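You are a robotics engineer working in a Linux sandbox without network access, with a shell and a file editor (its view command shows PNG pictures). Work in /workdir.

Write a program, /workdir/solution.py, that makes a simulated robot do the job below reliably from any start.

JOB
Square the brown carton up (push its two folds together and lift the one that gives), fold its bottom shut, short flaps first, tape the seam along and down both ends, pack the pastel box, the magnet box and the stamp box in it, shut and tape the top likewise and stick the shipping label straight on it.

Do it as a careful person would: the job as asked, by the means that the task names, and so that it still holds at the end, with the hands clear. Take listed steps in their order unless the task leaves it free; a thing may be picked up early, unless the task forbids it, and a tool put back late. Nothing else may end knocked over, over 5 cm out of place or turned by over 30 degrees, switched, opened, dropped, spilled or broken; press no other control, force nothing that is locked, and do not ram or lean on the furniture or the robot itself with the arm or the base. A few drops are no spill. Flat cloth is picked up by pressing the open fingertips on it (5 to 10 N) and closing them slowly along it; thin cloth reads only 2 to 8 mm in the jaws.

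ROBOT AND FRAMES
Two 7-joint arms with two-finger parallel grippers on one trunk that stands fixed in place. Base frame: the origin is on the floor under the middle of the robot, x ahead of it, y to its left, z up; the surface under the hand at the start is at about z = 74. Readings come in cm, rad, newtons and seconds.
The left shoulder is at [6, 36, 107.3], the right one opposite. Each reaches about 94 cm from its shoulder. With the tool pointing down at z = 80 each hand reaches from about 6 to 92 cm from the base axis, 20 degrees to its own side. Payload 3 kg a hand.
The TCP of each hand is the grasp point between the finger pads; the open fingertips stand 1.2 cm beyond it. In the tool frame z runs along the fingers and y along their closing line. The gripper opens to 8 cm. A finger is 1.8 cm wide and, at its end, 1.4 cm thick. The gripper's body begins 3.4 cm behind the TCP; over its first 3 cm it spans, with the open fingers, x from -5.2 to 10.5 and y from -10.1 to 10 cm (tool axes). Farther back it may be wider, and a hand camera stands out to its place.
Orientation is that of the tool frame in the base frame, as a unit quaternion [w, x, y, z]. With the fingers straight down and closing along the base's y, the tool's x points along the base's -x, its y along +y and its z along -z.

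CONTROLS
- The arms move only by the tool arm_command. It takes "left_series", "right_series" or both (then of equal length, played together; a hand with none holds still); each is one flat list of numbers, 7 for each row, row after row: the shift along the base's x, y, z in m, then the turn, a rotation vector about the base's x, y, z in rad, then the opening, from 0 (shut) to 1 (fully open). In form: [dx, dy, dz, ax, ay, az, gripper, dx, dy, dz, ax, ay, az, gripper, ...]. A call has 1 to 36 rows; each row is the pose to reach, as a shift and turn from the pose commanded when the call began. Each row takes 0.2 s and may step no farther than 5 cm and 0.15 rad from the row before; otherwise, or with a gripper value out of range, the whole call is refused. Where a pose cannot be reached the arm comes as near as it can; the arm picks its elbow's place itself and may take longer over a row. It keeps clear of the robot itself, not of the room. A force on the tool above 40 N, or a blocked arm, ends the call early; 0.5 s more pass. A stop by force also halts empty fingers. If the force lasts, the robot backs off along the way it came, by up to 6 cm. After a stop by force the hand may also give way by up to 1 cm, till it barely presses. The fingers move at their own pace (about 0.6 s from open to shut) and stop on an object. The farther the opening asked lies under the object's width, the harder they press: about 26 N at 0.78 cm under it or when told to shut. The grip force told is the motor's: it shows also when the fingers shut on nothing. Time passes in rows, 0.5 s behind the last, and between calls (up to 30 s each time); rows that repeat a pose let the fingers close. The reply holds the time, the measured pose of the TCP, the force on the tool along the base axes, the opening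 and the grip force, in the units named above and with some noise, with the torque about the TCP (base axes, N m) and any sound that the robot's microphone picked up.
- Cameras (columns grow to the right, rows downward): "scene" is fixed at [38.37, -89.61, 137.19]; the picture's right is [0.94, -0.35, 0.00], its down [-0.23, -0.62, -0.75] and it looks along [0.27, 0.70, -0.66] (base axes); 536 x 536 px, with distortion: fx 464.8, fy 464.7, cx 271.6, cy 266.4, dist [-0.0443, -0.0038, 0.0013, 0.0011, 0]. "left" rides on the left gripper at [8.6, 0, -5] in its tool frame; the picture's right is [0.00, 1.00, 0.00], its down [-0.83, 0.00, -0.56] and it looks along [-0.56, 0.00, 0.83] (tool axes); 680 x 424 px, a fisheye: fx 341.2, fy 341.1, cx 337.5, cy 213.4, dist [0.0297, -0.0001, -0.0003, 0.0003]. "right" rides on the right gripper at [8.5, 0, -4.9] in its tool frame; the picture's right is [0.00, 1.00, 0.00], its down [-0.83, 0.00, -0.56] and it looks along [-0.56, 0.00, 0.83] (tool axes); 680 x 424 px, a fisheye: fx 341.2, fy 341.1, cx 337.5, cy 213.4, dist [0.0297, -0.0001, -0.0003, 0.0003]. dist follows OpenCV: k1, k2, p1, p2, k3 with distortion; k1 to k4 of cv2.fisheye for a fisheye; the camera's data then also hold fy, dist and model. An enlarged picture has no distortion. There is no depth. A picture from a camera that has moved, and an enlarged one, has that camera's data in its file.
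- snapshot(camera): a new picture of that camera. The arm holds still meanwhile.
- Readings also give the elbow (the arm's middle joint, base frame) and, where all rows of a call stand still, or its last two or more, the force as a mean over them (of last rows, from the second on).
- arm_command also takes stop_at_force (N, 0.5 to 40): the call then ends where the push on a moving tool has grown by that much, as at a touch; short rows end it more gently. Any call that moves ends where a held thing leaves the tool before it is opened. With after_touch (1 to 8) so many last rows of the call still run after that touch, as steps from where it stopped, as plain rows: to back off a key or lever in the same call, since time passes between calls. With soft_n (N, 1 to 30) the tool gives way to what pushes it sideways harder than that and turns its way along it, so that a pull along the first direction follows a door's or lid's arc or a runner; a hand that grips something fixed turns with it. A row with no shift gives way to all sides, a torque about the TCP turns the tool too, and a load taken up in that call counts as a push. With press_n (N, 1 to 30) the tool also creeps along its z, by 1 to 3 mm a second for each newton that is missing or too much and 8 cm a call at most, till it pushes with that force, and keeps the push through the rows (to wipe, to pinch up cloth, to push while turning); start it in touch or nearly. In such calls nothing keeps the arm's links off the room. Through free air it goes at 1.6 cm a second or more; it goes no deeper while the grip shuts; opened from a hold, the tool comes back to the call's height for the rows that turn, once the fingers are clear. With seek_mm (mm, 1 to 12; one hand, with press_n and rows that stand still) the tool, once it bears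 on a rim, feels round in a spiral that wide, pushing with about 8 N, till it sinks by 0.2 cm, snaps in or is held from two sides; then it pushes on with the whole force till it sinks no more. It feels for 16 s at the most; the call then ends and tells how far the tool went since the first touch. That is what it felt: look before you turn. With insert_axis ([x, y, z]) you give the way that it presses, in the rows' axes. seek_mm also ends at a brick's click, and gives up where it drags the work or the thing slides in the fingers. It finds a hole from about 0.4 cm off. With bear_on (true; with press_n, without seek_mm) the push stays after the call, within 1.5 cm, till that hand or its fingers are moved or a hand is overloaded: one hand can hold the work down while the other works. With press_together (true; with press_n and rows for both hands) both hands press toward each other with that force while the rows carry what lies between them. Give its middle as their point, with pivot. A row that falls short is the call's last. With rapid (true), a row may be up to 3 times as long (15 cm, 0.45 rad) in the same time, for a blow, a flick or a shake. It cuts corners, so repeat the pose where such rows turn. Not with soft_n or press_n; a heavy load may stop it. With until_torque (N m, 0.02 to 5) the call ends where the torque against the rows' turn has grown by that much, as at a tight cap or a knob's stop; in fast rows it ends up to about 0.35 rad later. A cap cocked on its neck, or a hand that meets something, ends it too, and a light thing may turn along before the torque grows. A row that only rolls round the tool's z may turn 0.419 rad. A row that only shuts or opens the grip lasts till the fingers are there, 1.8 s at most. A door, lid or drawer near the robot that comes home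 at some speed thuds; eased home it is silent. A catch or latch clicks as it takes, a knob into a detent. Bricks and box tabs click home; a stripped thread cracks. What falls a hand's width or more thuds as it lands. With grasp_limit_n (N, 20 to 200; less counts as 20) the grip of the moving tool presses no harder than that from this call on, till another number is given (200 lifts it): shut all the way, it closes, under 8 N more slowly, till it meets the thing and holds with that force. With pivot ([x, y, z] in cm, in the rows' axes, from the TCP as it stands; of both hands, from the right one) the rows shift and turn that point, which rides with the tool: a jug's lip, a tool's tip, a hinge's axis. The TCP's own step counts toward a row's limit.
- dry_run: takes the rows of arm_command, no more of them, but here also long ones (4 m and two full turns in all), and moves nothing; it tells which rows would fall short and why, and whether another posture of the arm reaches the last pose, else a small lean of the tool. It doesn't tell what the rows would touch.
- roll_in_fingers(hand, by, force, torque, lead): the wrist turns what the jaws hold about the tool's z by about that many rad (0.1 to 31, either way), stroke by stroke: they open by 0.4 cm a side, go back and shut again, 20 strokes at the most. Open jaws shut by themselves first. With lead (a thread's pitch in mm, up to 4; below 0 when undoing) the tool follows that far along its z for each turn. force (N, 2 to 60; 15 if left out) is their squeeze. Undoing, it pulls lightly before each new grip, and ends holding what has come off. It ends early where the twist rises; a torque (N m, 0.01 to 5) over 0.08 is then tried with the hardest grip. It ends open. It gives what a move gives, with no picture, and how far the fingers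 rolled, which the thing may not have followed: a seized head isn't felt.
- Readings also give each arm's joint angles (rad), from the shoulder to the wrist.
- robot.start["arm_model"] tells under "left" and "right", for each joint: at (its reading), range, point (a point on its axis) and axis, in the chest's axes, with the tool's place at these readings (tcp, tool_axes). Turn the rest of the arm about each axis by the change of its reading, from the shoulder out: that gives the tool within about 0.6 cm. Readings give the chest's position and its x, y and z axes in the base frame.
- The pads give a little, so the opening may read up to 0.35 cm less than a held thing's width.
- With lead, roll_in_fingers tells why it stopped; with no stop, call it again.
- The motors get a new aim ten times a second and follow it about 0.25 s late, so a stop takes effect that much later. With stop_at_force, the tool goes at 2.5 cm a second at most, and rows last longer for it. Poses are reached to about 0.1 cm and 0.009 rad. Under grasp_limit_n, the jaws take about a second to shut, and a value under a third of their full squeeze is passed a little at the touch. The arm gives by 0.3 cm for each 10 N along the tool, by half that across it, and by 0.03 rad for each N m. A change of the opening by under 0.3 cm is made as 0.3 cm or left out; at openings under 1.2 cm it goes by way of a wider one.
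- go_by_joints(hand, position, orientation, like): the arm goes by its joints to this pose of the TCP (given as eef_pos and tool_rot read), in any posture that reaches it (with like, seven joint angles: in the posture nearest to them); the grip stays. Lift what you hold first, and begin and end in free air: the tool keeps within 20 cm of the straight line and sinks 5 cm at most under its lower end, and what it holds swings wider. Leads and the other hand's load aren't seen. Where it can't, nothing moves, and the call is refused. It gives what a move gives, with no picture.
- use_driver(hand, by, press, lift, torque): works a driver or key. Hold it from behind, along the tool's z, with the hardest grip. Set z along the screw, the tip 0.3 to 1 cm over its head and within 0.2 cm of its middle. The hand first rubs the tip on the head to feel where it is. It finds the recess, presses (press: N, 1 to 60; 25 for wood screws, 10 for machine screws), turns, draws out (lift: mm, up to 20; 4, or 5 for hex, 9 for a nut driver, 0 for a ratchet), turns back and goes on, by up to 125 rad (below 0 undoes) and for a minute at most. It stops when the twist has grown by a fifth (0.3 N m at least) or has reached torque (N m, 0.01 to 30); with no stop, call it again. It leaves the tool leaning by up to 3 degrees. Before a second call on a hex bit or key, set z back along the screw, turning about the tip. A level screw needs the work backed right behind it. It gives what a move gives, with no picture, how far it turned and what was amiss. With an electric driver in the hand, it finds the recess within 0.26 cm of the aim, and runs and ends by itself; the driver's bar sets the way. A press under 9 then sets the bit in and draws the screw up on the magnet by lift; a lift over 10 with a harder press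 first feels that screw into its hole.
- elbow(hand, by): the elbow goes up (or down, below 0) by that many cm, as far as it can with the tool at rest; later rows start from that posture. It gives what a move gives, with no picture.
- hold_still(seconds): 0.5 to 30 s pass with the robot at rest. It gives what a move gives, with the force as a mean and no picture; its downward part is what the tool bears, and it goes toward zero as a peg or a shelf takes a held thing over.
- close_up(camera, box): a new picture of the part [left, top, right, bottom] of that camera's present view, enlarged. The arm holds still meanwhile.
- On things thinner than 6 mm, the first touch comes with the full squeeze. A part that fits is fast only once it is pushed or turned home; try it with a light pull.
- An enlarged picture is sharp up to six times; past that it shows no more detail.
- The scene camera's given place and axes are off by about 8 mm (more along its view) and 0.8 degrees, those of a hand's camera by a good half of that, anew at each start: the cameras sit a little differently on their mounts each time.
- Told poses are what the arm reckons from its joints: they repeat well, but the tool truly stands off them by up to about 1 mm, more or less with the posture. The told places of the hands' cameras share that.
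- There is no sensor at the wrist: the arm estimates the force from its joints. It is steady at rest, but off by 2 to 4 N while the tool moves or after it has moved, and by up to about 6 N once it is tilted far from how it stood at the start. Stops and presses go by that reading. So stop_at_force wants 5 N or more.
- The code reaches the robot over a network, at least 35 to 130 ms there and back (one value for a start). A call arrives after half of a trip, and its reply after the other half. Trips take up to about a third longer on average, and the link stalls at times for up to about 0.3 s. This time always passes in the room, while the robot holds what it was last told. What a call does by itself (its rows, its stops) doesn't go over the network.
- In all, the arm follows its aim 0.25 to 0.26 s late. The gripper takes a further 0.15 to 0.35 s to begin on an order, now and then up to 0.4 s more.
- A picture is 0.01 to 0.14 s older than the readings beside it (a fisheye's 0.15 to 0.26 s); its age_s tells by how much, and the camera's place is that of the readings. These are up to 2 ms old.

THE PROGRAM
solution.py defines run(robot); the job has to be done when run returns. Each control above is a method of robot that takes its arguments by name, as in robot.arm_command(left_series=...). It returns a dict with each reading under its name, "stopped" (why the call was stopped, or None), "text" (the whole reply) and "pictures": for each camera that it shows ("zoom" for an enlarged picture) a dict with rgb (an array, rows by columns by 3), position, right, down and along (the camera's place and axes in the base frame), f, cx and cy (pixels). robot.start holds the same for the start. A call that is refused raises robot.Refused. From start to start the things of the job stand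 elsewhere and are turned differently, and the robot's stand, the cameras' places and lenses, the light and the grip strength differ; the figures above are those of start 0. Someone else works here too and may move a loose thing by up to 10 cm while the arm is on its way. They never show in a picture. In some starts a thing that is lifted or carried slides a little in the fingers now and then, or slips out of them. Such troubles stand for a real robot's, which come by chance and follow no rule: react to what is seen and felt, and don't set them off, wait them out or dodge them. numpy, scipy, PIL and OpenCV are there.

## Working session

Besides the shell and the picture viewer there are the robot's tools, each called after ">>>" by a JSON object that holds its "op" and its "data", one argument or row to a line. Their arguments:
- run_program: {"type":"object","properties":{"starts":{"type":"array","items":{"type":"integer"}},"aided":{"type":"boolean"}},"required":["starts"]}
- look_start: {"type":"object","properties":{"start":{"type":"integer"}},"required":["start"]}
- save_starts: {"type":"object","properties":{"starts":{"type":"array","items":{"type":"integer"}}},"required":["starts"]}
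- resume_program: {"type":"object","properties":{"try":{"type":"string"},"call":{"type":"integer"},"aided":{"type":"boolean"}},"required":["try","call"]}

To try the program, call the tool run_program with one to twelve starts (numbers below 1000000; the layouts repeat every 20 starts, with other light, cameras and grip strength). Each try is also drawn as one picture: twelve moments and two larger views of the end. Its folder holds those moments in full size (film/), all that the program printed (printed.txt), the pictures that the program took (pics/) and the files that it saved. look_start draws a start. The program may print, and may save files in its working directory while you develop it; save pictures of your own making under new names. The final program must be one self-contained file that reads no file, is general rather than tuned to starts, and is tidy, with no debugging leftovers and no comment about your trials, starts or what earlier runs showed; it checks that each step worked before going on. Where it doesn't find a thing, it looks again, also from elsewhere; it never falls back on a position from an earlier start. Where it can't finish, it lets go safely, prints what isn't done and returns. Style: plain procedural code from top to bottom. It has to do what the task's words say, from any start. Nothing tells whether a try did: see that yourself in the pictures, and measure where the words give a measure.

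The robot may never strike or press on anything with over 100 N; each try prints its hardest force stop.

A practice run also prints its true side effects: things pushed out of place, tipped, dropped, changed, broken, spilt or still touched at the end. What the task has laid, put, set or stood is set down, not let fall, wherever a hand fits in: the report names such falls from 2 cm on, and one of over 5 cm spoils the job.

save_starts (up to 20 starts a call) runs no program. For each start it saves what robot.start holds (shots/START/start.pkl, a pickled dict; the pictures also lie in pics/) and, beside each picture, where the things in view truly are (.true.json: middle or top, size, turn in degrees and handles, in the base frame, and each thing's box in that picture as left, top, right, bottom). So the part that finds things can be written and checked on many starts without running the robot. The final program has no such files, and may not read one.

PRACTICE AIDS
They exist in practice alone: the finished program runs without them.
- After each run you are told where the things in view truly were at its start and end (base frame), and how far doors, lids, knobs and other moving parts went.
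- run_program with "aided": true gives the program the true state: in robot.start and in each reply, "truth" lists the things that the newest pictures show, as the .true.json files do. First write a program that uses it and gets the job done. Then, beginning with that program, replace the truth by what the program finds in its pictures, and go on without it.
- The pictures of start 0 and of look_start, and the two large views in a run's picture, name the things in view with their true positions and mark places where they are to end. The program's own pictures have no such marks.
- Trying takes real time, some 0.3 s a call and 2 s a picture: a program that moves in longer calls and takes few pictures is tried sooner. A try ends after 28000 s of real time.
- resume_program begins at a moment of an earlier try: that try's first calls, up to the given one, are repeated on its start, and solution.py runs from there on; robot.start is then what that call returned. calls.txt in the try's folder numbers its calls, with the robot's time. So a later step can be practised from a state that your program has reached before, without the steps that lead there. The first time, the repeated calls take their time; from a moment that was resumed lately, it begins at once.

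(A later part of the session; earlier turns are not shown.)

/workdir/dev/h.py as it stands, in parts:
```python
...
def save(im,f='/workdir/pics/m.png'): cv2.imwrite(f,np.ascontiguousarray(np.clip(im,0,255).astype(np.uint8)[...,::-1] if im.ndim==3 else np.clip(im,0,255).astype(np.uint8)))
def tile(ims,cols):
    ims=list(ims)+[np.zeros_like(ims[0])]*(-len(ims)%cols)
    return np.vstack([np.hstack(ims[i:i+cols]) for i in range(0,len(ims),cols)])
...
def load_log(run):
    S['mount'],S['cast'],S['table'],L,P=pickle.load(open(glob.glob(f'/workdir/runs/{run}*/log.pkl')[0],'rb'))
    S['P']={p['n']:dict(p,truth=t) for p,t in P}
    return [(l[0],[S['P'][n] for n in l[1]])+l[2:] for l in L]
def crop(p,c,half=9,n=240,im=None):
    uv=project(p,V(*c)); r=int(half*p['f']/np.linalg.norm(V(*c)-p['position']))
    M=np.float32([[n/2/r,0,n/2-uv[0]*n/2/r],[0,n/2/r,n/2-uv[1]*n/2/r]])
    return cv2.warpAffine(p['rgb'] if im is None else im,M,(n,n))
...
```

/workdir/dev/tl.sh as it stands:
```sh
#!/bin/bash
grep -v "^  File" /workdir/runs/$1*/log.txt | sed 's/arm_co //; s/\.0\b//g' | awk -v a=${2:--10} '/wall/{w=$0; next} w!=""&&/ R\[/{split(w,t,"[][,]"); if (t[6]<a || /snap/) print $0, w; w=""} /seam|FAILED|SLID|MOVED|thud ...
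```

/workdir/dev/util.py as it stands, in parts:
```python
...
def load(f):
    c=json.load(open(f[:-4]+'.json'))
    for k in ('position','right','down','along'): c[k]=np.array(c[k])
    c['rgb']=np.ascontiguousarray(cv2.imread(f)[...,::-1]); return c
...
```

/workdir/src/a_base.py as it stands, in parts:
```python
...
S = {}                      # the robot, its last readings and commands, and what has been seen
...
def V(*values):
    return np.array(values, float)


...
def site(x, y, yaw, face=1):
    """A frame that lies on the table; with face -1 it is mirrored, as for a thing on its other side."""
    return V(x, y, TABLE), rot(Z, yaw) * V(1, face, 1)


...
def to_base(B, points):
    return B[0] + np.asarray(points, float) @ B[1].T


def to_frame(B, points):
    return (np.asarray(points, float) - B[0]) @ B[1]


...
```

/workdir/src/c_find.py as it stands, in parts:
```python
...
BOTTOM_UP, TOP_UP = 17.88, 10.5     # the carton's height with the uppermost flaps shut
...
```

```bash
cd /workdir; cat dev/z_dev.py | head -170; cat dev/h.py; ls runs/088_start102 runs/088_start102/pics | head -70
```

```text
# ================= development wrapper =================
import re, pickle, time, traceback, builtins
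_F = open('log.txt', 'w'); ECHO = True
def print(*a):
    builtins.print(*a, file=_F, flush=True)
    if ECHO or str(a[0]).startswith(('FAILED', '== end')): builtins.print(*a)
_T = {}
class Spy:
    def __init__(self, robot, n):
        self.r, self.n, self.start, self.Refused = robot, n, robot.start, robot.Refused
    def __getattr__(self, name):
        def call(**kw):
            STATES[self.n] = pickle.dumps({k: v for k, v in S.items() if k not in ('robot', 'read', 'pictures', 'held', 'held2')})
            self.n += 1
            try: r = getattr(self.r, name)(**kw)
            except self.Refused as e:
                print(f'   #{self.n} REFUSED {name} {str(e)[:150]}'); self.n -= 1; raise
            if name == 'snapshot': _T.update({t['name'].replace('brown carton ', ''): dict(t, n=self.n) for t in r.get('truth') or []})
            for t in r.get('truth') or []:
                if not t['name'].startswith('brown'):
                    c = V(*t['centre'], t['yaw'] / 10); old = WAS.setdefault(t['name'], c)
                    r0 = r; r = {**S['read'], **r}; hs = [h for h in HANDS if S['opening'][h] == 0 and np.linalg.norm(V(*r[h + '_eef_pos']) - c[:3]) < 7 and (r[h + '_gripper_width'] > 1.5 or 'shipp' in t['name'])]
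                    if hs:
                        h = hs[0]; loc = (c[:3] - V(*r[h + '_eef_pos'])) @ Rotation.from_quat(np.roll(r[h + '_tool_rot'], -1)).as_matrix(); was = HELD.setdefault(t['name'], loc); WAS[t['name']] = c
                        if np.abs(loc - was).max() > (0.3 if 'shipp' not in t['name'] else 9): print(f"   #{self.n} SLID {t['name'][:10]} {rd(was)}>{rd(loc)} yaw {t['yaw']} tilt {t['tilt']}"); HELD[t['name']] = loc
                        continue
                    HELD.pop(t['name'], None)
                    if np.abs(wrap((c - old) * 10) / 10)[3] > 0.4 or np.abs(c - old)[:3].max() > 0.35: print(f"   #{self.n} MOVED {t['name'][:10]} {rd(old[:3])}>{rd(c[:3])} yaw {old[3] * 10:.0f}>{t['yaw']:.0f} tilt {t['tilt']}"); WAS[t['name']] = c
            if TAPING and name == 'arm_command' and 'right_series' in kw:
                T = {t['name']: t for t in r.get('truth') or []}; R = Rotation.from_quat(np.roll(r['right_tool_rot'], -1)).as_matrix(); B = site(*S['carton']); p = V(*r['right_eef_pos'])
                G = R @ (rot(Y, -16) @ down(0)).T; line = f"      {self.n} roller{rd(to_frame(B, p + G @ (ROLLER - V(-4.6, -1.75, 2.9))) - Z * TAPING)} sw{np.degrees(np.arctan2(-(G[:, 0] @ B[1][:, 0]), -G[2, 0])):.0f} F{rd(V(*r['right_contact_force']) @ B[1], 0)} M{V(*r['right_wrist_torque']) @ B[1][:, 1]:.2f} g{r['right_grasp_force']:.0f} w{r['right_gripper_width']:.2f} FL{rd(V(*r['left_contact_force']) @ B[1], 0)}"
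                if 'red tape gun' in T: line += f" gun{rd((V(*T['red tape gun']['centre']) - p) @ R)}"
                if 'brown carton' in T: line += f" wall{rd(to_frame(B, V(*T['brown carton']['centre']))[:2])}{wrap(T['brown carton']['yaw'] - S['carton'][2], 90):.0f}"
                print(line.replace('.0,', ',').replace('.0]', ']'), *re.findall('heard: [a-z, ]*', r['text']))
            m = ' | '.join(l for l in r['text'].split('\n') if not l.startswith(('clock', 'left_', 'right_', 'chest')) and 'joints allow' not in l and 'stops so far' not in l and 'picture' not in l)
            if TAPING and m.startswith('heard'): m = ''
            if VERBOSE and name == 'arm_command' or (m and name != 'snapshot' and not ('as much as was asked' in m and QUIET)):
                print(f'   #{self.n} {name[:6]}', ' '.join(f"{h[0].upper()}{np.round(r[h + '_eef_pos'], 1).tolist()}F{np.round(r[h + '_contact_force']).astype(int).tolist()}w{r[h + '_gripper_width']:.1f}" for h in HANDS if h + '_series' in kw or kw.get('hand') == h).replace(' ', ''), m.replace('out of reach, approached as far as the arm can', 'OOR').replace('(the readings are from after the stop); the commanded pose is now the measured one', '')[:220])
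            return r
        return call
TAPING = 0; VERBOSE = False; QUIET = True
def rd(a, k=1): return str(np.round(np.asarray(a, float), k).tolist()).replace(' ', '')
def fresh(): return {k: t for k, t in _T.items() if t['n'] > S['robot'].n - 8}
def true_standing(yaw):
    T = fresh(); pv = {k: V(*t['pivot']) for k, t in T.items() if k.endswith('flap')}
    us = [V(*t['axis']) for k, t in T.items() if k.endswith('flap') and k.split()[0] in ('front', 'back')]
    u = us[0] * np.sign(us[0] @ V(cos(yaw), sin(yaw), 0))
    pv.update({k.replace('brown carton', 'front'): V(*t['centre']) for k, t in T.items() if k in ('brown carton', 'back wall', 'left wall', 'right wall')})
    m = {w: np.mean([p for k, p in pv.items() if k.startswith(w)], 0) for w in ('front', 'back', 'left', 'right') if any(k.startswith(w) for k in pv)}
    c = (m['front'] + m['back']) / 2 if 'front' in m and 'back' in m else (m['left'] + m['right']) / 2
    return V(c[0], c[1], azimuth(u))
def flaps_now():
    T = fresh()
    return ' '.join(e[0] + ':' + ','.join(f"{T[k]['now']:.0f}" if k in T else '?' for k in [f'{w} {e} flap' for w in ('front', 'back', 'left', 'right')]) for e in ('bottom', 'top')) + ' th' + ','.join(f"{T[k]['now']:.0f}" for k in ('right wall', 'left wall') if k in T)[:3]
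LOG = []; STATES = {}; PICS = []; WAS = {}; HELD = {}
def _wrap(name, show):
    f = globals()[name]
    def g(*a, **k):
        t = time.process_time(); r = f(*a, **k)
        try: s = show(r, *a, **k)
        except Exception as e: s = f'{r} ({e!r})'[:150]
        if s: print(f"  #{S['robot'].n} {name}: {s}" + (f' {time.process_time() - t:.0f}s' if time.process_time() - t > 3 else ''))
        if name.startswith('find_') and a: LOG.append((name, [p['n'] for p in a[0]], a[1:], k, r, fresh()))
        return r
    globals()[name] = g
def _lying(r, *a):
    s = f'{rd(r[0])} fill {r[1]:.2f}'
    if 'brown carton' in fresh():
        t = fresh()['brown carton']; yaw = t['yaw'] + 90; c = V(*t['centre']) - rot(Z, yaw) @ Y * 7.5
        s += f" err {rd(r[0][:3] - V(c[0], c[1], yaw))} {flaps_now().split()[-1]}"
    return s
def _standing(r, *a):
    s = f'{rd(r[0][:3])}{rd(r[0][3:], 0)} fill {r[1]:.2f}'
    if fresh(): s += f' err {rd(r[0][:3] - true_standing(r[0][2]))} {flaps_now()}'
    return s
def _thing(name, dy, per):
    def show(r, pics, *a, **k):
        n = a[0] if name is None else name
        if r is None: return f'{n} NOT FOUND'
        q = r[0] if isinstance(r, tuple) else r; t = fresh().get(n) or (_T.get(n) if len(pics) > 4 else None)
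        return f'{n[:6]} {rd(q)}' + (f" err {rd([q[0] - t['centre'][0], q[1] - t['centre'][1], wrap(q[2] - t['yaw'] - dy, per)])} z{t['centre'][2]} tilt{t['tilt']}" if t else '')
    return show
_snap = snap
def snap(hand):
    p = _snap(hand); p['n'] = S['robot'].n; PICS.append(({k: v for k, v in p.items()}, fresh())); return p
_wrap('find_lying', _lying); _wrap('find_standing', _standing)
_wrap('find_gun', _thing('red tape gun', 0, 360)); _wrap('find_box', _thing(None, 0, 180)); _wrap('find_label', _thing('shipping label', 90, 360))
_wrap('find_sheet', lambda r, p, x, y, h: h > 8 and _thing('shipping label', 90, 180)(r, p))
_wrap('tape_shows', lambda r, *a: str(r)); _wrap('shows_inside', lambda r, *a: str(r))
_wrap('best_place', lambda r, *a: rd(r, 0)); _wrap('best_slide', lambda r, *a: rd(r[-1], 0))
def dev_run(robot, steps, resume=None, first=0, last=99, call=None):
    begin(robot); n = 0
    if call:
        S.update(pickle.loads(pickle.load(open(f'/workdir/runs/{resume}/states.pkl', 'rb'))[call])); n = call
    elif resume:
        old = pickle.load(open(f'/workdir/runs/{resume}/state{first}.pkl', 'rb')); n = old.pop('n'); S.update(old)
    S['robot'] = Spy(robot, n)
    if n: S.setdefault('gun rest', S['gun']); S.setdefault('caution', 1.7); S['gun'], S['gun rest'] = (V(*S[k], 1)[:4] for k in ('gun', 'gun rest'))
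    try:
        for i, step in list(enumerate(steps))[first:last + 1]:
            print(f"== {i} {getattr(step, '__name__', '')} at call {S['robot'].n} t={S['read']['clock']:.0f}")
            pickle.dump({**{k: v for k, v in S.items() if k not in ('robot', 'read', 'pictures')}, 'n': S['robot'].n}, open(f'state{i}.pkl', 'wb'))
            step()
        print(f"== end at call {S['robot'].n} t={S['read']['clock']:.0f}")
        pickle.dump({**{k: v for k, v in S.items() if k not in ('robot', 'read', 'pictures')}, 'n': S['robot'].n}, open(f'state{i + 1}.pkl', 'wb'))
    except Exception:
        tb = traceback.extract_tb(__import__('sys').exc_info()[2])
        print('FAILED at call', S['robot'].n, '>'.join(f.name for f in tb[1:]), traceback.format_exc().splitlines()[-1], tb[-1].line[:80] if tb[-1].name != 'need' else '')
        builtins.print(traceback.format_exc(), file=_F, flush=True)
    pickle.dump(STATES, open('states.pkl', 'wb'))
    pickle.dump((S['mount'], S['cast'], S.get('table'), LOG, PICS), open('log.pkl', 'wb'))
def see(name, cam='scene', at=None, n=45):
    """scene zoom on a point"""
    if at is not None:
        if 'scene' not in _T: _T['scene'] = dict(S['robot'].snapshot(camera='scene')['pictures']['scene'], n=-99)
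        c = _T['scene']; d = at - c['position']; u, v = c['cx'] + c['f'] * (d @ c['right']) / (d @ c['along']), c['cy'] + c['f'] * (d @ c['down']) / (d @ c['along'])
        u, v = np.clip([u, v], n, 535 - n)
        r = S['robot'].close_up(camera='scene', box=[int(u - n), int(v - n), int(u + n), int(v + n)]); im = r['pictures']['zoom']['rgb']
    else:
        r = S['robot'].snapshot(camera=cam); im = r['pictures'][cam]['rgb']
    note(r); SEEN.append(im); cv2.imwrite(f'see{len(SEEN):02}.png', im[..., ::-1])
    t = [t for t in r.get('truth') or [] if t['name'] == name]
    return t and (t[0]['centre'], t[0]['yaw'], t[0]['tilt'])
SEEN = []
def ends(top):
    """dev: pictures of both tape ends"""
    B = site(*S['carton'])
    hover({'left': [(to_base(B, V(20, 16, 0)), rot(X, -10) @ down(-110), 8)], 'right': [(to_base(B, V(-18, -12, 0)), down(50), 8)]})
    for h, s in SIDES:
        p = snap(h); c = to_base(B, V(s * 11.4, 0, top - 2.5)); uv = project(p, c); r = 9 * p['f'] / np.linalg.norm(c - p['position'])
        z = S['robot'].close_up(camera=h, box=[int(v) for v in np.clip((uv[0] - r, uv[1] - r, uv[0] + r, uv[1] + r), 0, (679, 423, 679, 423))])
        note(z); SEEN.append(0); cv2.imwrite(f'see{len(SEEN):02}.png', z['pictures']['zoom']['rgb'][..., ::-1])
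    hover({'right': [(V(30, -25, HIGH), down(0), 8)]})
    see('', at=to_base(B, V(-11.4, 0, top - 2.5)), n=40)
    see('', at=to_base(B, V(11.4, 0, top - 2.5)), n=40)
_wrap('label_hangs', lambda r, p, tool: str(r) + ' %.2f' % np.mean(sample(p, evidence(p, 'label'), to_base(tool, np.stack((lambda a, b: [a, 0.5 - 0.26 * b, b])(*np.meshgrid(np.arange(-3, 3.1, 0.3), np.arange(3, 9.1, 0.3))), -1))) > 0))
_run_tape = run_tape
def run_tape(B, top, f):
    global TAPING
    TAPING = top
    try: _run_tape(B, top, f)
    finally: TAPING = 0
import glob,pickle,json,time,sys
for _f in sorted(glob.glob('/workdir/src/[a-y]_*.py')): exec(compile(open(_f).read(),_f,'exec'))
def save(im,f='/workdir/pics/m.png'): cv2.imwrite(f,np.ascontiguousarray(np.clip(im,0,255).astype(np.uint8)[...,::-1] if im.ndim==3 else np.clip(im,0,255).astype(np.uint8)))
def tile(ims,cols):
    ims=list(ims)+[np.zeros_like(ims[0])]*(-len(ims)%cols)
    return np.vstack([np.hstack(ims[i:i+cols]) for i in range(0,len(ims),cols)])
def surveys():
    for f in sorted(glob.glob('/workdir/runs/04[78]*/survey.pkl')):
        n=int(f.split('start')[1].split('/')[0]); S.clear(); S['mount']={h:np.zeros(6) for h in HANDS}; S['cast']={h:np.zeros(2) for h in HANDS}
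        pics=pickle.load(open(f,'rb')); T={t['name']:t for p in pics for t in p['truth']}
        yield n,pics,T
def true_flat(T):
    t=T['brown carton']; yaw=t['yaw']+90; c=V(*t['centre'][:2],0)-rot(Z,yaw)@Y*7.5
    return V(c[0],c[1],yaw)
def true_place(t,dy=0): return V(*t['centre'][:2],t['yaw']+dy)
def err(a,b,per=360): return 'None' if a is None else '(%.2f %.2f %.1f)'%(a[0]-b[0],a[1]-b[1],wrap(a[2]-b[2],per))
def layout(n):
    T={}
    for c in ('left','right','scene'):
        d=json.load(open(f'/workdir/shots/{n%20}/pics/000_{c}.true.json'))
        d=d if isinstance(d,list) else d.get('things',d)
        T.update({t['name']:t for t in d})
    return T
_surveys=surveys
def surveys():
    for n,pics,T in _surveys(): yield n,pics,{**layout(n),**T}
def layouts():
    L=pickle.load(open('/workdir/dev/layouts.pkl','rb'))
    if L[3]['gun'] is None: L[3]['gun']=V(53,-56,10); L[4]['gun']=V(53,-66,10)
    L[17]['card']=V(86,-24,-6); L[7]['card']=V(90,-27,5); L[9]['card']=V(72,-28,-7)
    return L
def px(p): p=np.asarray(p); return np.stack([(42-p[...,1])*2.6,(102-p[...,0])*2.6],-1).astype(np.int32)
def draw(im,place,lo,hi,col,t=1):
    cv2.polylines(im,[px(to_base(site(*place),[(lo[0],lo[1],0),(hi[0],lo[1],0),(hi[0],hi[1],0),(lo[0],hi[1],0)]))],True,col,t)
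def draw_layout(n,l):
    im=np.full((240,300,3),255,np.uint8); cv2.putText(im,str(n),(4,16),0,0.5,(0,0,0),1)
    cv2.line(im,px(V(l['table'][0],42)).tolist(),px(V(l['table'][0],-80)).tolist(),(150,150,150))
    for s in (36,-36): cv2.circle(im,px(V(12,s)).tolist(),3,(0,0,0),-1)
    draw(im,l['card'],(0,-21),(16,21),(0,0,255)); draw(im,l['gun'],(-15.3,-2.9),(-2,-0.7),(255,0,0)); draw(im,l['gun'],(-3,-6.2),(15.3,6.2),(255,0,0))
    draw(im,l['flat'],-FLAT,FLAT,(160,110,50)); draw(im,l['label'],(-3.3,-6),(8.5,6),(0,0,0)); draw(im,l['label'],-LABEL,LABEL,(120,120,120))
    for b,c in zip(BOXES,((0,160,160),(200,180,0),(150,0,200))): draw(im,l[b],-V(*BOXES[b][1])/2,V(*BOXES[b][1])/2,c,2)
    cv2.rectangle(im,(0,0),(299,239),(0,0,0)); return im
def use_layout(l):
    S.update(table=l['table'],card=l['card'],gun=l['gun'],label=l['label'],boxes={b:(l[b],BOXES[b][1]) for b in BOXES})
def load_log(run):
    S['mount'],S['cast'],S['table'],L,P=pickle.load(open(glob.glob(f'/workdir/runs/{run}*/log.pkl')[0],'rb'))
    S['P']={p['n']:dict(p,truth=t) for p,t in P}
    return [(l[0],[S['P'][n] for n in l[1]])+l[2:] for l in L]
def crop(p,c,half=9,n=240,im=None):
    uv=project(p,V(*c)); r=int(half*p['f']/np.linalg.norm(V(*c)-p['position']))
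    M=np.float32([[n/2/r,0,n/2-uv[0]*n/2/r],[0,n/2/r,n/2-uv[1]*n/2/r]])
    return cv2.warpAffine(p['rgb'] if im is None else im,M,(n,n))
def ev_im(e): return np.dstack([np.clip(-e,0,1)*200,np.clip(e,0,1)*255,e*0]).astype(np.uint8)
runs/088_start102:
calls.txt
film
film.png
log.pkl
log.txt
pics
printed.txt
solution.py
state0.pkl
state1.pkl
state2.pkl
state3.pkl
state4.pkl
state5.pkl
states.pkl

runs/088_start102/pics:
000_left.json
000_left.png
000_right.json
000_right.png
000_scene.json
000_scene.png
006_left.json
006_left.png
008_right.json
008_right.png
015_left.json
015_left.png
017_right.json
017_right.png
025_left.json
025_left.png
027_right.json
027_right.png
033_left.json
033_left.png
036_right.json
036_right.png
052_left.json
052_left.png
054_right.json
054_right.png
073_left.json
073_left.png
075_right.json
075_right.png
095_left.json
095_left.png
097_right.json
097_right.png
117_left.json
117_left.png
119_right.json
119_right.png
135_left.json
135_left.png
137_right.json
137_right.png
156_left.json
156_left.png
158_right.json
158_right.png
175_left.json
175_left.png
177_right.json
177_right.png
200_right.json
200_right.png
```

```bash
cd /workdir; grep -n "^ROLLER" -A8 runs/082_start102/solution.py; sed -n '/^def run_tape/,/^def /p' runs/082_start102/solution.py | head -50; sed -n '/^def tape_shows/,/^def /p' src/c_find.py; sed -n '/^def steady_way/,/^def /p;/^def hold_way/,/^def /p;/^def taping_burden/,/^def /p' src/e_ways.py
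```

```text
964:ROLLER, HUB = V(14.1, -5.0, 2.9), V(3.65, 0.85, 5.45)       # in the tape gun's frame
965-# The roller's way: along the carton, over its top, and the gun's swing.
966-TAPE_NEAR = ((5, 8, 5), (16, 8, 5), (14.5, -5, 5))
967-TAPE_UP = ((11.6, -5, 5), (11.6, -0.9, 5), (11.5, 0.6, 5))
968-TAPE_ALONG = ((10.7, 1, 5), (9, 1, 10), (4, 1, 15), (-4, 1, 20), (-10.5, 1, 30))
969-TAPE_ROUND = ((-11.3, 1.1, 45), (-12, 0.8, 58), (-12.4, 0.8, 62), (-13.1, -0.1, 62), (-13.2, -1.5, 60))
970-TAPE_CUT = ((-13, -5.2, 58), (-13.5, -5.2, 22), (-18, -4.6, 22), (-18, 12, 22))
971-
972-
def run_tape(B, top):
    """Tapes up the far end wall, along the seam and down the near end wall, and cuts the tape off."""
    def along(*stages, step=0.8, turn=3.5):
        go('right', *[gun_way(gun_frame(B, top, *stage, push)) for stage in stages], step=step, turn=turn)
        check_gun()

    push = 0.0
    first = gun_way(gun_frame(B, top, *TAPE_NEAR[0]))
    go('right', (first[0] - B[1][:, 1] * 12, first[1]), step=2.5, turn=6)
    for stage in TAPE_NEAR[1:]:
        along(stage, step=2.5, turn=6)
    weight = force('right')[2]
    along(*TAPE_UP)
    for stage in TAPE_ALONG:
        for _ in range(4):
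            along(stage)
            missing = 12 - (force('right')[2] - weight)
            if abs(missing) < 4:
                break
            push = np.clip(push + np.clip(missing * 0.025, -0.3, 0.3), -1, 1)
        if stage == TAPE_ALONG[2]:
            go('left', hold_way(B, top, 0, 4), steady_way(B, top, 5), steady_way(B, top, 0.7), step=2)
            go('left', steady_way(B, top, -0.4), step=0.5)
            press_to('left', 25)
    along(*TAPE_ROUND)
    weight = force('right')
    for x in np.arange(-12.5, -10.9, 0.3):
        along((x, -1.5, 58))
        if (weight - force('right')) @ B[1][:, 0] > 6:
            break
    along((x + 0.3, -5.2, 58), *TAPE_CUT[:2])
    along(*TAPE_CUT[2:], step=2, turn=7)
    shift('left', B[1] @ V(0, 8, 14))


def fetch_gun(top):
def tape_shows(pictures, B, line):
    """Whether the carton differs in colour or gloss, all along a line of points, from what lies on both sides."""
    across = np.arange(-6.5, 6.6, 0.5)
    points, aside = to_base(B, V(*line)[:, None] + across[:, None] * Y), np.abs(across)
    contrast = 0
    for p in pictures:
        rg, gb, level = colours(p)
        for values in (sample(p, image, points) for image in (rg, gb, np.log(level) / 2)):
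            contrast = contrast + np.abs(np.median(values[:, aside < 1.3], 1) - np.median(values[:, aside > 3.9], 1))
    return contrast.min() > 0.13


def find_sheet(pictures, x, y, height):
def hold_way(B, top, aside, up):
    """One fingertip on each long flap, toward the end that is taped last."""
    return press_way(B, top, -5, aside, up, 45)


def steady_way(B, top, up):
def steady_way(B, top, up):
    """Both fingertips beside the tape's way."""
    return press_way(B, top, 2, 6, up, 0, 45)


def wall_way(B, s, height, lean, gap):
def taping_burden(B, top):
    guns = [gun_frame(B, top, *stage) for stage in (*TAPE_NEAR[1:], TAPE_ROUND[3], TAPE_CUT[0], TAPE_CUT[2])]
    roll = V(*[(*to_base(G, V(3.7, 0.85, 2.9)), 5.8) for G in guns])
    return (burden({'right': [gun_way(G) for G in guns]}, obstacles('gun')) + crowding(roll, obstacles('gun'), 3)
            + burden({'left': [hold_way(B, top, 0, 0), steady_way(B, top, 0)]}, obstacles())
            + walls_burden(B, top - 2.5, 30))


def tumbling_burden(B):
```

```bash
cd /workdir; for s in 100 101 102 103 106 108 109 111 117; do echo "--- $s"; grep -n "tape_shows\|^==.*tape\|snap$\|FAILED" runs/088_start$s/log.txt | sed 's/.*tape_shows: True/T/; s/.*tape_shows: False/F/; s/.*roller.*snap/[cut]/; s/.*heard: snap/s/; s/^[0-9]*://' | tr '\n' ' ' | cut -c1-500; echo; done
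```

```text
--- 100
== 5 tape_bottom at call 129 t=216 [cut] T T F [cut] T T F FAILED at call 539 tape_bottom>seal>fetch_gun>take_gun <run_path>.Failed: the tape gun could not be taken raise Failed('the tape gun could not be taken') 

--- 101
== 5 tape_bottom at call 127 t=210 [cut] T T F [cut] T T T == 10 tape_top at call 518 t=846 [cut] T T F [cut] T T T 

--- 102
== 5 tape_bottom at call 131 t=222 [cut] T T F [cut] T T F T T F T T F T T F FAILED at call 611 tape_bottom>seal <run_path>.Failed: the seam could not be taped raise Failed('the seam could not be taped') 

--- 103
== 5 tape_bottom at call 150 t=244 [cut] T T F [cut] T T F [cut] T T F T T F T T F FAILED at call 608 tape_bottom>seal <run_path>.Failed: the seam could not be taped raise Failed('the seam could not be taped') 

--- 106
== 5 tape_bottom at call 148 t=247 [cut] T T F [cut] T T F [cut] T T F FAILED at call 566 tape_bottom>seal <run_path>.Failed: the seam could not be taped raise Failed('the seam could not be taped') 

--- 108
== 5 tape_bottom at call 130 t=227 FAILED at call 264 tape_bottom>seal>look_at_carton>search>need <run_path>.Failed: the standing carton was not found  

--- 109
== 5 tape_bottom at call 130 t=212 [cut] T T F FAILED at call 351 tape_bottom>seal>look_at_carton>search>need <run_path>.Failed: the standing carton was not found  

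--- 111
== 5 tape_bottom at call 166 t=275 [cut] T T F [cut] T T F [cut] T T F [cut] T T F [cut] T T T FAILED at call 701 turn_over>slide_carton <run_path>.Failed: the carton could not be slid to its place raise Failed('the carton could not be slid to its place') 

--- 117
== 5 tape_bottom at call 116 t=192 [cut] T T F FAILED at call 336 tape_bottom>seal>look_at_carton>search>need <run_path>.Failed: the standing carton was not found  
```

```bash
cd /workdir/dev; cat > e5.py <<'E'
exec(open('h.py').read())
import re
ims=[]
for run in sys.argv[1:]:
    load_log(run); log=open(glob.glob(f'/workdir/runs/{run}*/log.txt')[0]).read()
    st=pickle.load(open(glob.glob(f'/workdir/runs/{run}*/states.pkl')[0],'rb'))
    ns=[(int(a),b) for a,b in re.findall(r'#(\d+) tape_shows: (\w+)',log)]
    k=0
    for n,b in ns:
        p=S['P'].get(n)
        if p is None or k>=2: continue
        c=pickle.loads(st[n-1])['carton']; B=site(*c)
        s=np.sign(to_frame(B,p['position'])[0])
        if abs(to_frame(B,p['position'])[0])<12 or n==ns[0][0]: continue
        top=BOTTOM_UP
        im=crop(p,to_base(B,V(s*11.36,0,top-2.5)),9,300).copy(); cv2.putText(im,f'{run[-3:]} {n} {b}',(3,14),0,0.5,(255,255,0),1); ims.append(im); k+=1
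save(tile(ims,4))
E
python3 e5.py 088_start100 088_start101 088_start102 088_start103 088_start106 088_start111
```

```text
(no output)
```

View /workdir/pics/m.png

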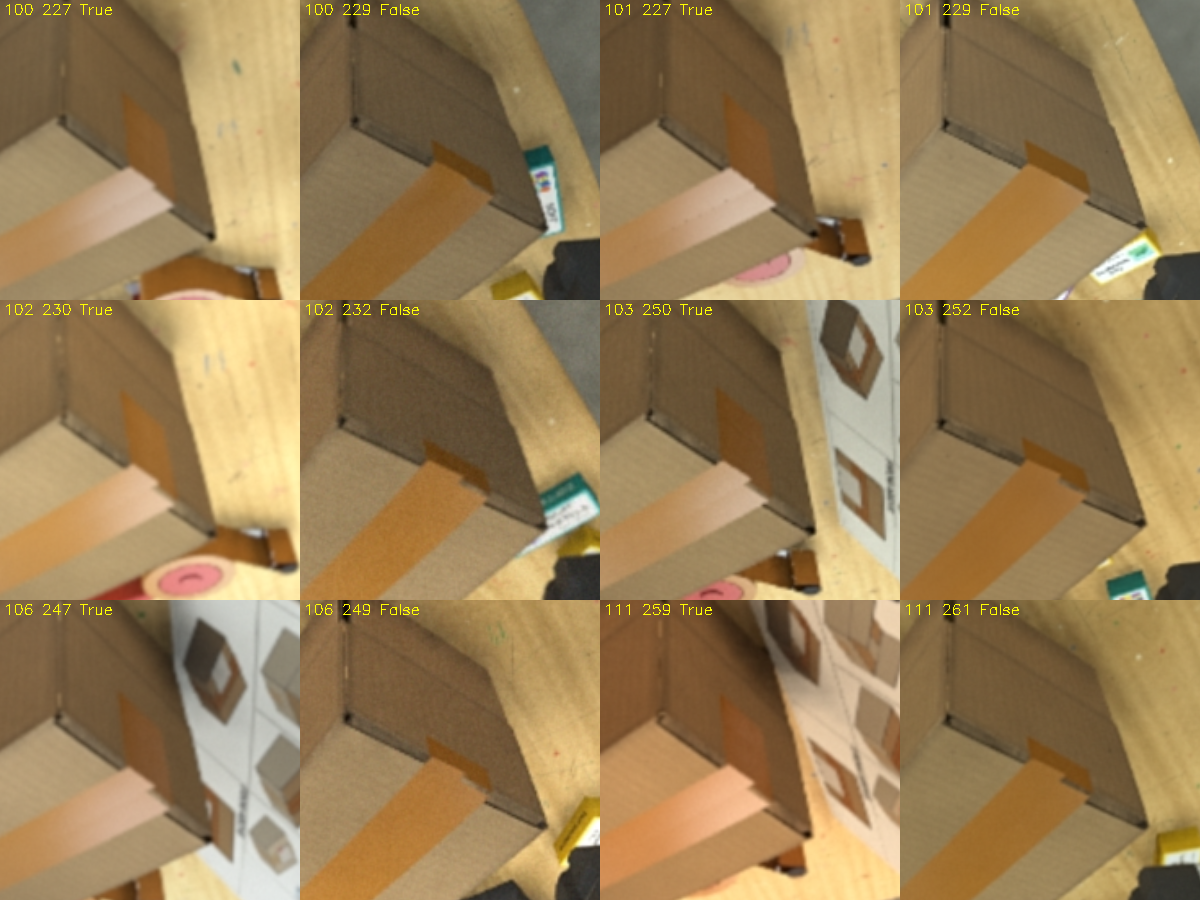

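```bash
cd /workdir; for s in runs/082_start*; do echo "--- $s"; awk '/^== [0-9]/{on=($2==5||$2==10)} on' $s/log.txt | grep "find_standing" | awk '{print $3}' | cut -d] -f1 | tr '\n' ' '; echo; done; echo; grep "roller" runs/085_start108/log.txt | sed 's/\.0\b//g' | tail -22
```

```text
--- runs/082_start102
[60.6,-23.1,18.8 [60.6,-23.0,18.2 [60.7,-22.0,19.1 [60.7,-22.0,18.7 
--- runs/082_start104
[56.4,-24.4,18.0 [56.4,-24.5,17.3 [57.1,-25.3,19.5 [57.1,-25.3,18.9 
--- runs/082_start105
[56.5,-22.9,18.5 [56.6,-22.8,18.5 [55.0,-20.4,20.9 [55.0,-20.4,21.1 
--- runs/082_start107
[56.7,-23.4,18.8 [57.3,-23.6,20.3 [57.1,-23.3,19.0 [57.1,-23.3,18.5 
--- runs/082_start108
[56.5,-23.8,19.1 [56.5,-23.8,19.5 [59.0,-23.9,18.6 [59.1,-23.9,18.6 
--- runs/082_start109
[55.6,-23.5,17.6 [58.2,-24.2,37.1 [53.8,-24.0,20.6 [53.8,-24.1,20.6 
--- runs/082_start110
[57.1,-25.8,18.1 [57.2,-25.9,18.1 [57.2,-26.1,17.6 [56.8,-26.2,19.1 [56.9,-26.3,19.5 
--- runs/082_start111
[52.0,-23.8,21.0 [52.6,-24.0,22.0 [48.9,-19.1,29.3 
--- runs/082_start112
[52.8,-24.2,20.2 [53.5,-24.1,22.5 [49.3,-27.1,23.5 [49.4,-27.1,23.0 [49.3,-27.1,23.2 [49.3,-27.2,23.0 [49.3,-27.2,22.8 
--- runs/082_start113
[60.9,-21.9,14.9 [61.0,-21.7,14.3 [61.9,-16.8,19.1 [62.0,-16.8,19.2 
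--- runs/082_start114
[56.5,-23.7,18.9 [57.6,-23.4,21.0 [56.0,-26.1,19.4 [56.0,-26.0,18.9 
--- runs/082_start115
[57.8,-22.4,18.8 [58.0,-22.3,19.1 [58.0,-22.2,19.6 [58.0,-22.2,19.7 

      207 roller[10.4,-0,2.1] sw-4 F[-2,1,10] M-0.02 g21 w2.20 FL[0,1,18] gun[-5.4,1.7,1.5] wall[0.2,7.2]-0
      208 roller[8.9,0.1,2.1] sw-4 F[-1,2,10] M-0.29 g21 w2.20 FL[0,1,18] gun[-5.3,1.7,1.4] wall[0.2,7.3]-0 heard: rip
      209 roller[3.9,0,2.1] sw-4 F[-0,1,11] M-0.32 g21 w2.20 FL[0,2,18] gun[-5.3,1.8,1.4] wall[0.2,7.2]-0 heard: rip
      216 roller[-4.2,0,2.1] sw-4 F[-0,1,14] M-0.17 g21 w2.20 FL[1,0,23] gun[-5.4,1.7,1.5] wall[0.2,7.4]-0 heard: rip, rip
      217 roller[-10.2,-0,2.1] sw-4 F[-2,3,16] M-0.31 g21 w2.20 FL[1,-0,23] gun[-5.4,1.7,1.5] wall[0.1,7.4]-0 heard: rip
      218 roller[-11.6,0.1,1.7] sw-4 F[0,2,4] M-0.49 g21 w2.20 FL[1,-0,22] gun[-5.4,1.7,1.4] wall[0.1,7.4]-0
      219 roller[-13.6,0,1.6] sw-4 F[-1,1,-4] M-0.22 g21 w2.20 FL[1,-0,22] gun[-5.4,1.7,1.5] wall[0.2,7.5]-0
      220 roller[-13.4,0.1,0.3] sw-57 F[-3,1,-4] M0.11 g21 w2.24 FL[3,1,22] gun[-5.5,1.6,1.4] wall[0.2,7.5]-0
      221 roller[-13.4,0,-0.7] sw-57 F[-3,1,-2] M0.02 g21 w2.24 FL[3,0,23] gun[-5.5,1.6,1.4] wall[0.2,7.5]-0
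      222 roller[-13,-0,-0.8] sw-57 F[-4,2,-5] M0.05 g21 w2.24 FL[3,0,23] gun[-5.5,1.6,1.4] wall[0.2,7.5]-0
      223 roller[-13,-0,-0.9] sw-56 F[-5,1,-3] M0.36 g21 w2.24 FL[3,0,23] gun[-5.5,1.6,1.4] wall[0.2,7.5]-0
      224 roller[-12.8,-0,-0.9] sw-56 F[-7,2,-3] M0.42 g21 w2.26 FL[3,0,23] gun[-5.4,1.5,1.4] wall[0.2,7.5]-0 heard: rip
      225 roller[-12.6,0,-0.9] sw-56 F[-7,1,-3] M0.46 g21 w2.28 FL[3,0,23] gun[-5.5,1.4,1.4] wall[0.2,7.5]-0
      226 roller[-12.5,0,-0.9] sw-56 F[-8,2,-1] M0.52 g21 w2.32 FL[3,0,23] gun[-5.6,1.4,1.3] wall[0.2,7.5]-0
      227 roller[-12.3,0,-0.9] sw-56 F[-7,1,-2] M0.58 g21 w2.36 FL[3,0,23] gun[-5.6,1.2,1.4] wall[0.2,7.5]-0
      228 roller[-12.2,0,-2.3] sw-57 F[-5,1,-2] M0.49 g21 w2.36 FL[3,0,23] gun[-5.6,1.2,1.4] wall[0.2,7.5]-0 heard: rip
      229 roller[-12.2,0,-3.8] sw-56 F[-6,2,-3] M0.33 g22 w2.36 FL[2,1,23] gun[-5.6,1.2,1.4] wall[0.2,7.5]-0
      230 roller[-12.2,0.1,-5.5] sw-56 F[-5,2,-2] M0.43 g22 w2.36 FL[2,1,23] gun[-5.6,1.2,1.3] wall[0.2,7.6]-0
      231 roller[-13.2,-0,-5.4] sw-57 F[-3,1,-4] M0.11 g20 w2.36 FL[2,1,23] gun[-5.6,1.2,1.3] wall[0.2,7.6]-0
      232 roller[-14.2,0.2,-5.1] sw-20 F[-10,-0,5] M0.60 g21 w2.44 FL[2,1,23] gun[-5.6,1.1,1.3] wall[0.2,7.6]-0
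      233 roller[-18.1,0,-4.6] sw-22 F[-2,1,-3] M-0.18 g21 w2.32 FL[2,1,23] gun[-5.6,1.4,1.4] wall[0.2,7.6]-0
      234 roller[-18.3,-0,12] sw-21 F[-3,1,-5] M-0.20 g21 w2.30 FL[0,1,23] gun[-5.6,1.3,1.4] wall[0.2,7.6]-0 heard: snap
```

```bash
cd /workdir; for s in 101 111; do echo "--- $s"; grep "roller\[-1[0-9].*sw-\(5\|2\)[0-9]\|tape_shows" runs/088_start$s/log.txt | sed 's/\.0\b//g; s/ g[0-9]* / /; s/FL[^ ]* //' | awk '/tape_shows/{printf "%s ", $3; next} {print}' | awk '/sw-22/{if(p)print p; if(q)print q; p="";q=""; print; next} /sw-5/{if($0 ~ /^(True|False)/){print substr($0,1,20)}; p=q; q=$0; next} {print}' | cut -c1-130; done
```

```text
--- 101
      203 roller[-11.8,0,-0.7] sw-58 F[-9,-1,4] M0.69 w2.20 gun[-4.6,1.7,1.4] wall[0.9,7.8]1
      204 roller[-11.5,0.1,-0.7] sw-57 F[-10,0,4] M0.61 w2.20 gun[-4.6,1.7,1.4] wall[1,8]1
      205 roller[-13.4,-0,-5.3] sw-22 F[1,-1,-4] M0.47 w2.23 gun[-4.4,1.7,1.4] wall[3.3,8.9]5
      206 roller[-18,-0,11.9] sw-22 F[1,1,-3] M0.35 w2.20 gun[-4.4,1.6,1.4] wall[3.3,8.9]5 heard: snap
True True False     
      289 roller[-13.9,-0,-5.3] sw-21 F[-10,-0,6] M1.00 w2.35 gun[-5.4,1.2,1.4] wall[0.5,7.8]-0 heard: rip
      287 roller[-12.3,0,-1.1] sw-57 F[-8,2,-1] M1.08 w2.33 gun[-5.3,1.3,1.3] wall[0.2,7.7]-0
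      288 roller[-12,0,-1.1] sw-57 F[-7,2,-0] M1.20 w2.35 gun[-5.3,1.2,1.3] wall[0.2,7.7]-0
      290 roller[-17.8,-0.2,11.8] sw-22 F[1,0,-4] M0.24 w2.20 gun[-5.2,1.7,1.4] wall[0.5,7.8]-0 heard: snap
True True True      
      592 roller[-11.8,-0.1,-0.7] sw-57 F[-11,-1,3] M0.72 w2.20 gun[-4.6,1.7,1.3] wall[0.7,7.6]0
      593 roller[-11.5,-0,-0.7] sw-57 F[-10,-0,4] M0.75 w2.20 gun[-4.6,1.8,1.3] wall[1,7.6]0
      594 roller[-13.4,0,-5.2] sw-22 F[1,1,-3] M0.24 w2.25 gun[-4.6,1.6,1.1] wall[3.4,8]3
      595 roller[-17.9,0,11.9] sw-22 F[1,0,-3] M0.25 w2.20 gun[-4.6,1.6,1.2] wall[3.4,8]3 heard: snap
True True False     
      679 roller[-14,0.1,-5.2] sw-21 F[-9,0,6] M1.09 w2.35 gun[-5.2,1.3,1.4] wall[0.2,7.8]-1 heard: snap, rip
      677 roller[-12.8,0.1,-1.1] sw-57 F[-8,1,1] M0.96 w2.23 gun[-5.2,1.6,1.4] wall[0.1,7.8]-1
      678 roller[-12.6,0.1,-1.1] sw-57 F[-6,0,1] M1.27 w2.25 gun[-5.2,1.5,1.4] wall[0.2,7.8]-1 heard: rip
      680 roller[-17.8,-0,11.9] sw-22 F[3,0,-4] M0.16 w2.20 gun[-5.1,1.7,1.5] wall[0.2,7.8]-1 heard: snap
True True True 
--- 111
      236 roller[-12.8,0.1,-0.9] sw-57 F[-3,-0,-4] M0.56 w2.18 gun[-4.3,1.8,1.3] wall[0.1,7.5]-0 heard: rip
      237 roller[-12.7,0.1,-0.9] sw-57 F[-8,-0,-0] M0.95 w2.18 gun[-4.3,1.7,1.3] wall[0.1,7.5]-0
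      238 roller[-13.4,0.1,-5.4] sw-22 F[1,-0,-5] M0.08 w2.18 gun[-4.2,1.8,1.3] wall[1.9,8.1]3
      239 roller[-17.8,0.1,11.8] sw-22 F[1,-2,-5] M0.28 w2.18 gun[-4.2,1.7,1.3] wall[1.9,8.1]3 heard: snap
True True False     
      319 roller[-11.6,-0.2,-0.8] sw-57 F[-8,-2,1] M0.51 w2.18 gun[-4.3,1.8,1.4] wall[0.8,7.9]2
      320 roller[-11.5,-0.2,-0.9] sw-57 F[-11,-4,3] M0.71 w2.18 gun[-4.4,1.7,1.3] wall[0.9,7.9]3
      321 roller[-13.3,-0,-5.4] sw-22 F[2,-1,-4] M0.26 w2.18 gun[-4.2,1.8,1.2] wall[3.4,8.3]5
      322 roller[-17.9,-0.1,11.7] sw-22 F[2,-0,-5] M0.27 w2.18 gun[-4.3,1.8,1.3] wall[3.4,8.3]5 heard: snap
True True False     
      401 roller[-11.8,-0,-0.8] sw-57 F[-8,-3,1] M0.73 w2.18 gun[-4.5,1.8,1.4] wall[0.8,8.2]2
      402 roller[-11.6,-0,-0.8] sw-57 F[-11,-3,2] M0.84 w2.18 gun[-4.5,1.8,1.3] wall[0.9,8.2]2
      403 roller[-13.4,0,-5.3] sw-22 F[1,-1,-4] M0.33 w2.18 gun[-4.3,1.7,1.4] wall[3.2,9.3]6
      404 roller[-18,0.1,11.8] sw-22 F[1,-1,-4] M0.23 w2.18 gun[-4.3,1.7,1.3] wall[3.2,9.3]6 heard: snap
True True False     
      484 roller[-11.7,-0,-0.8] sw-57 F[-12,-3,3] M0.85 w2.18 gun[-4.4,1.7,1.3] wall[0.8,8.2]3
      485 roller[-11.5,0,-0.8] sw-57 F[-10,-3,3] M0.97 w2.18 gun[-4.5,1.7,1.3] wall[1,8.3]3
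      486 roller[-13.3,0.1,-5.4] sw-22 F[2,-2,-5] M0.31 w2.18 gun[-4.4,1.8,1.3] wall[3.2,9.4]6
      487 roller[-18,0.1,11.8] sw-22 F[1,-1,-5] M0.44 w2.18 gun[-4.4,1.7,1.4] wall[3.2,9.4]6 heard: snap
True True False     
      602 roller[-13.2,-0.1,-5.6] sw-23 F[1,-3,-4] M0.38 w2.18 gun[-4.2,1.8,1.2] wall[1.3,7.7]3 heard: rip
      600 roller[-11.6,-0.4,-1.1] sw-57 F[-5,-2,-3] M0.93 w2.18 gun[-4.3,1.7,1.3] wall[0.9,7.6]2
      601 roller[-11.5,-0.3,-1.2] sw-57 F[-6,-3,-3] M1.08 w2.18 gun[-4.3,1.7,1.2] wall[1,7.7]2
      603 roller[-17.8,-0.1,11.6] sw-22 F[2,-2,-4] M0.41 w2.18 gun[-4.2,1.8,1.3] wall[1.3,7.7]3 heard: snap
True True True 
```

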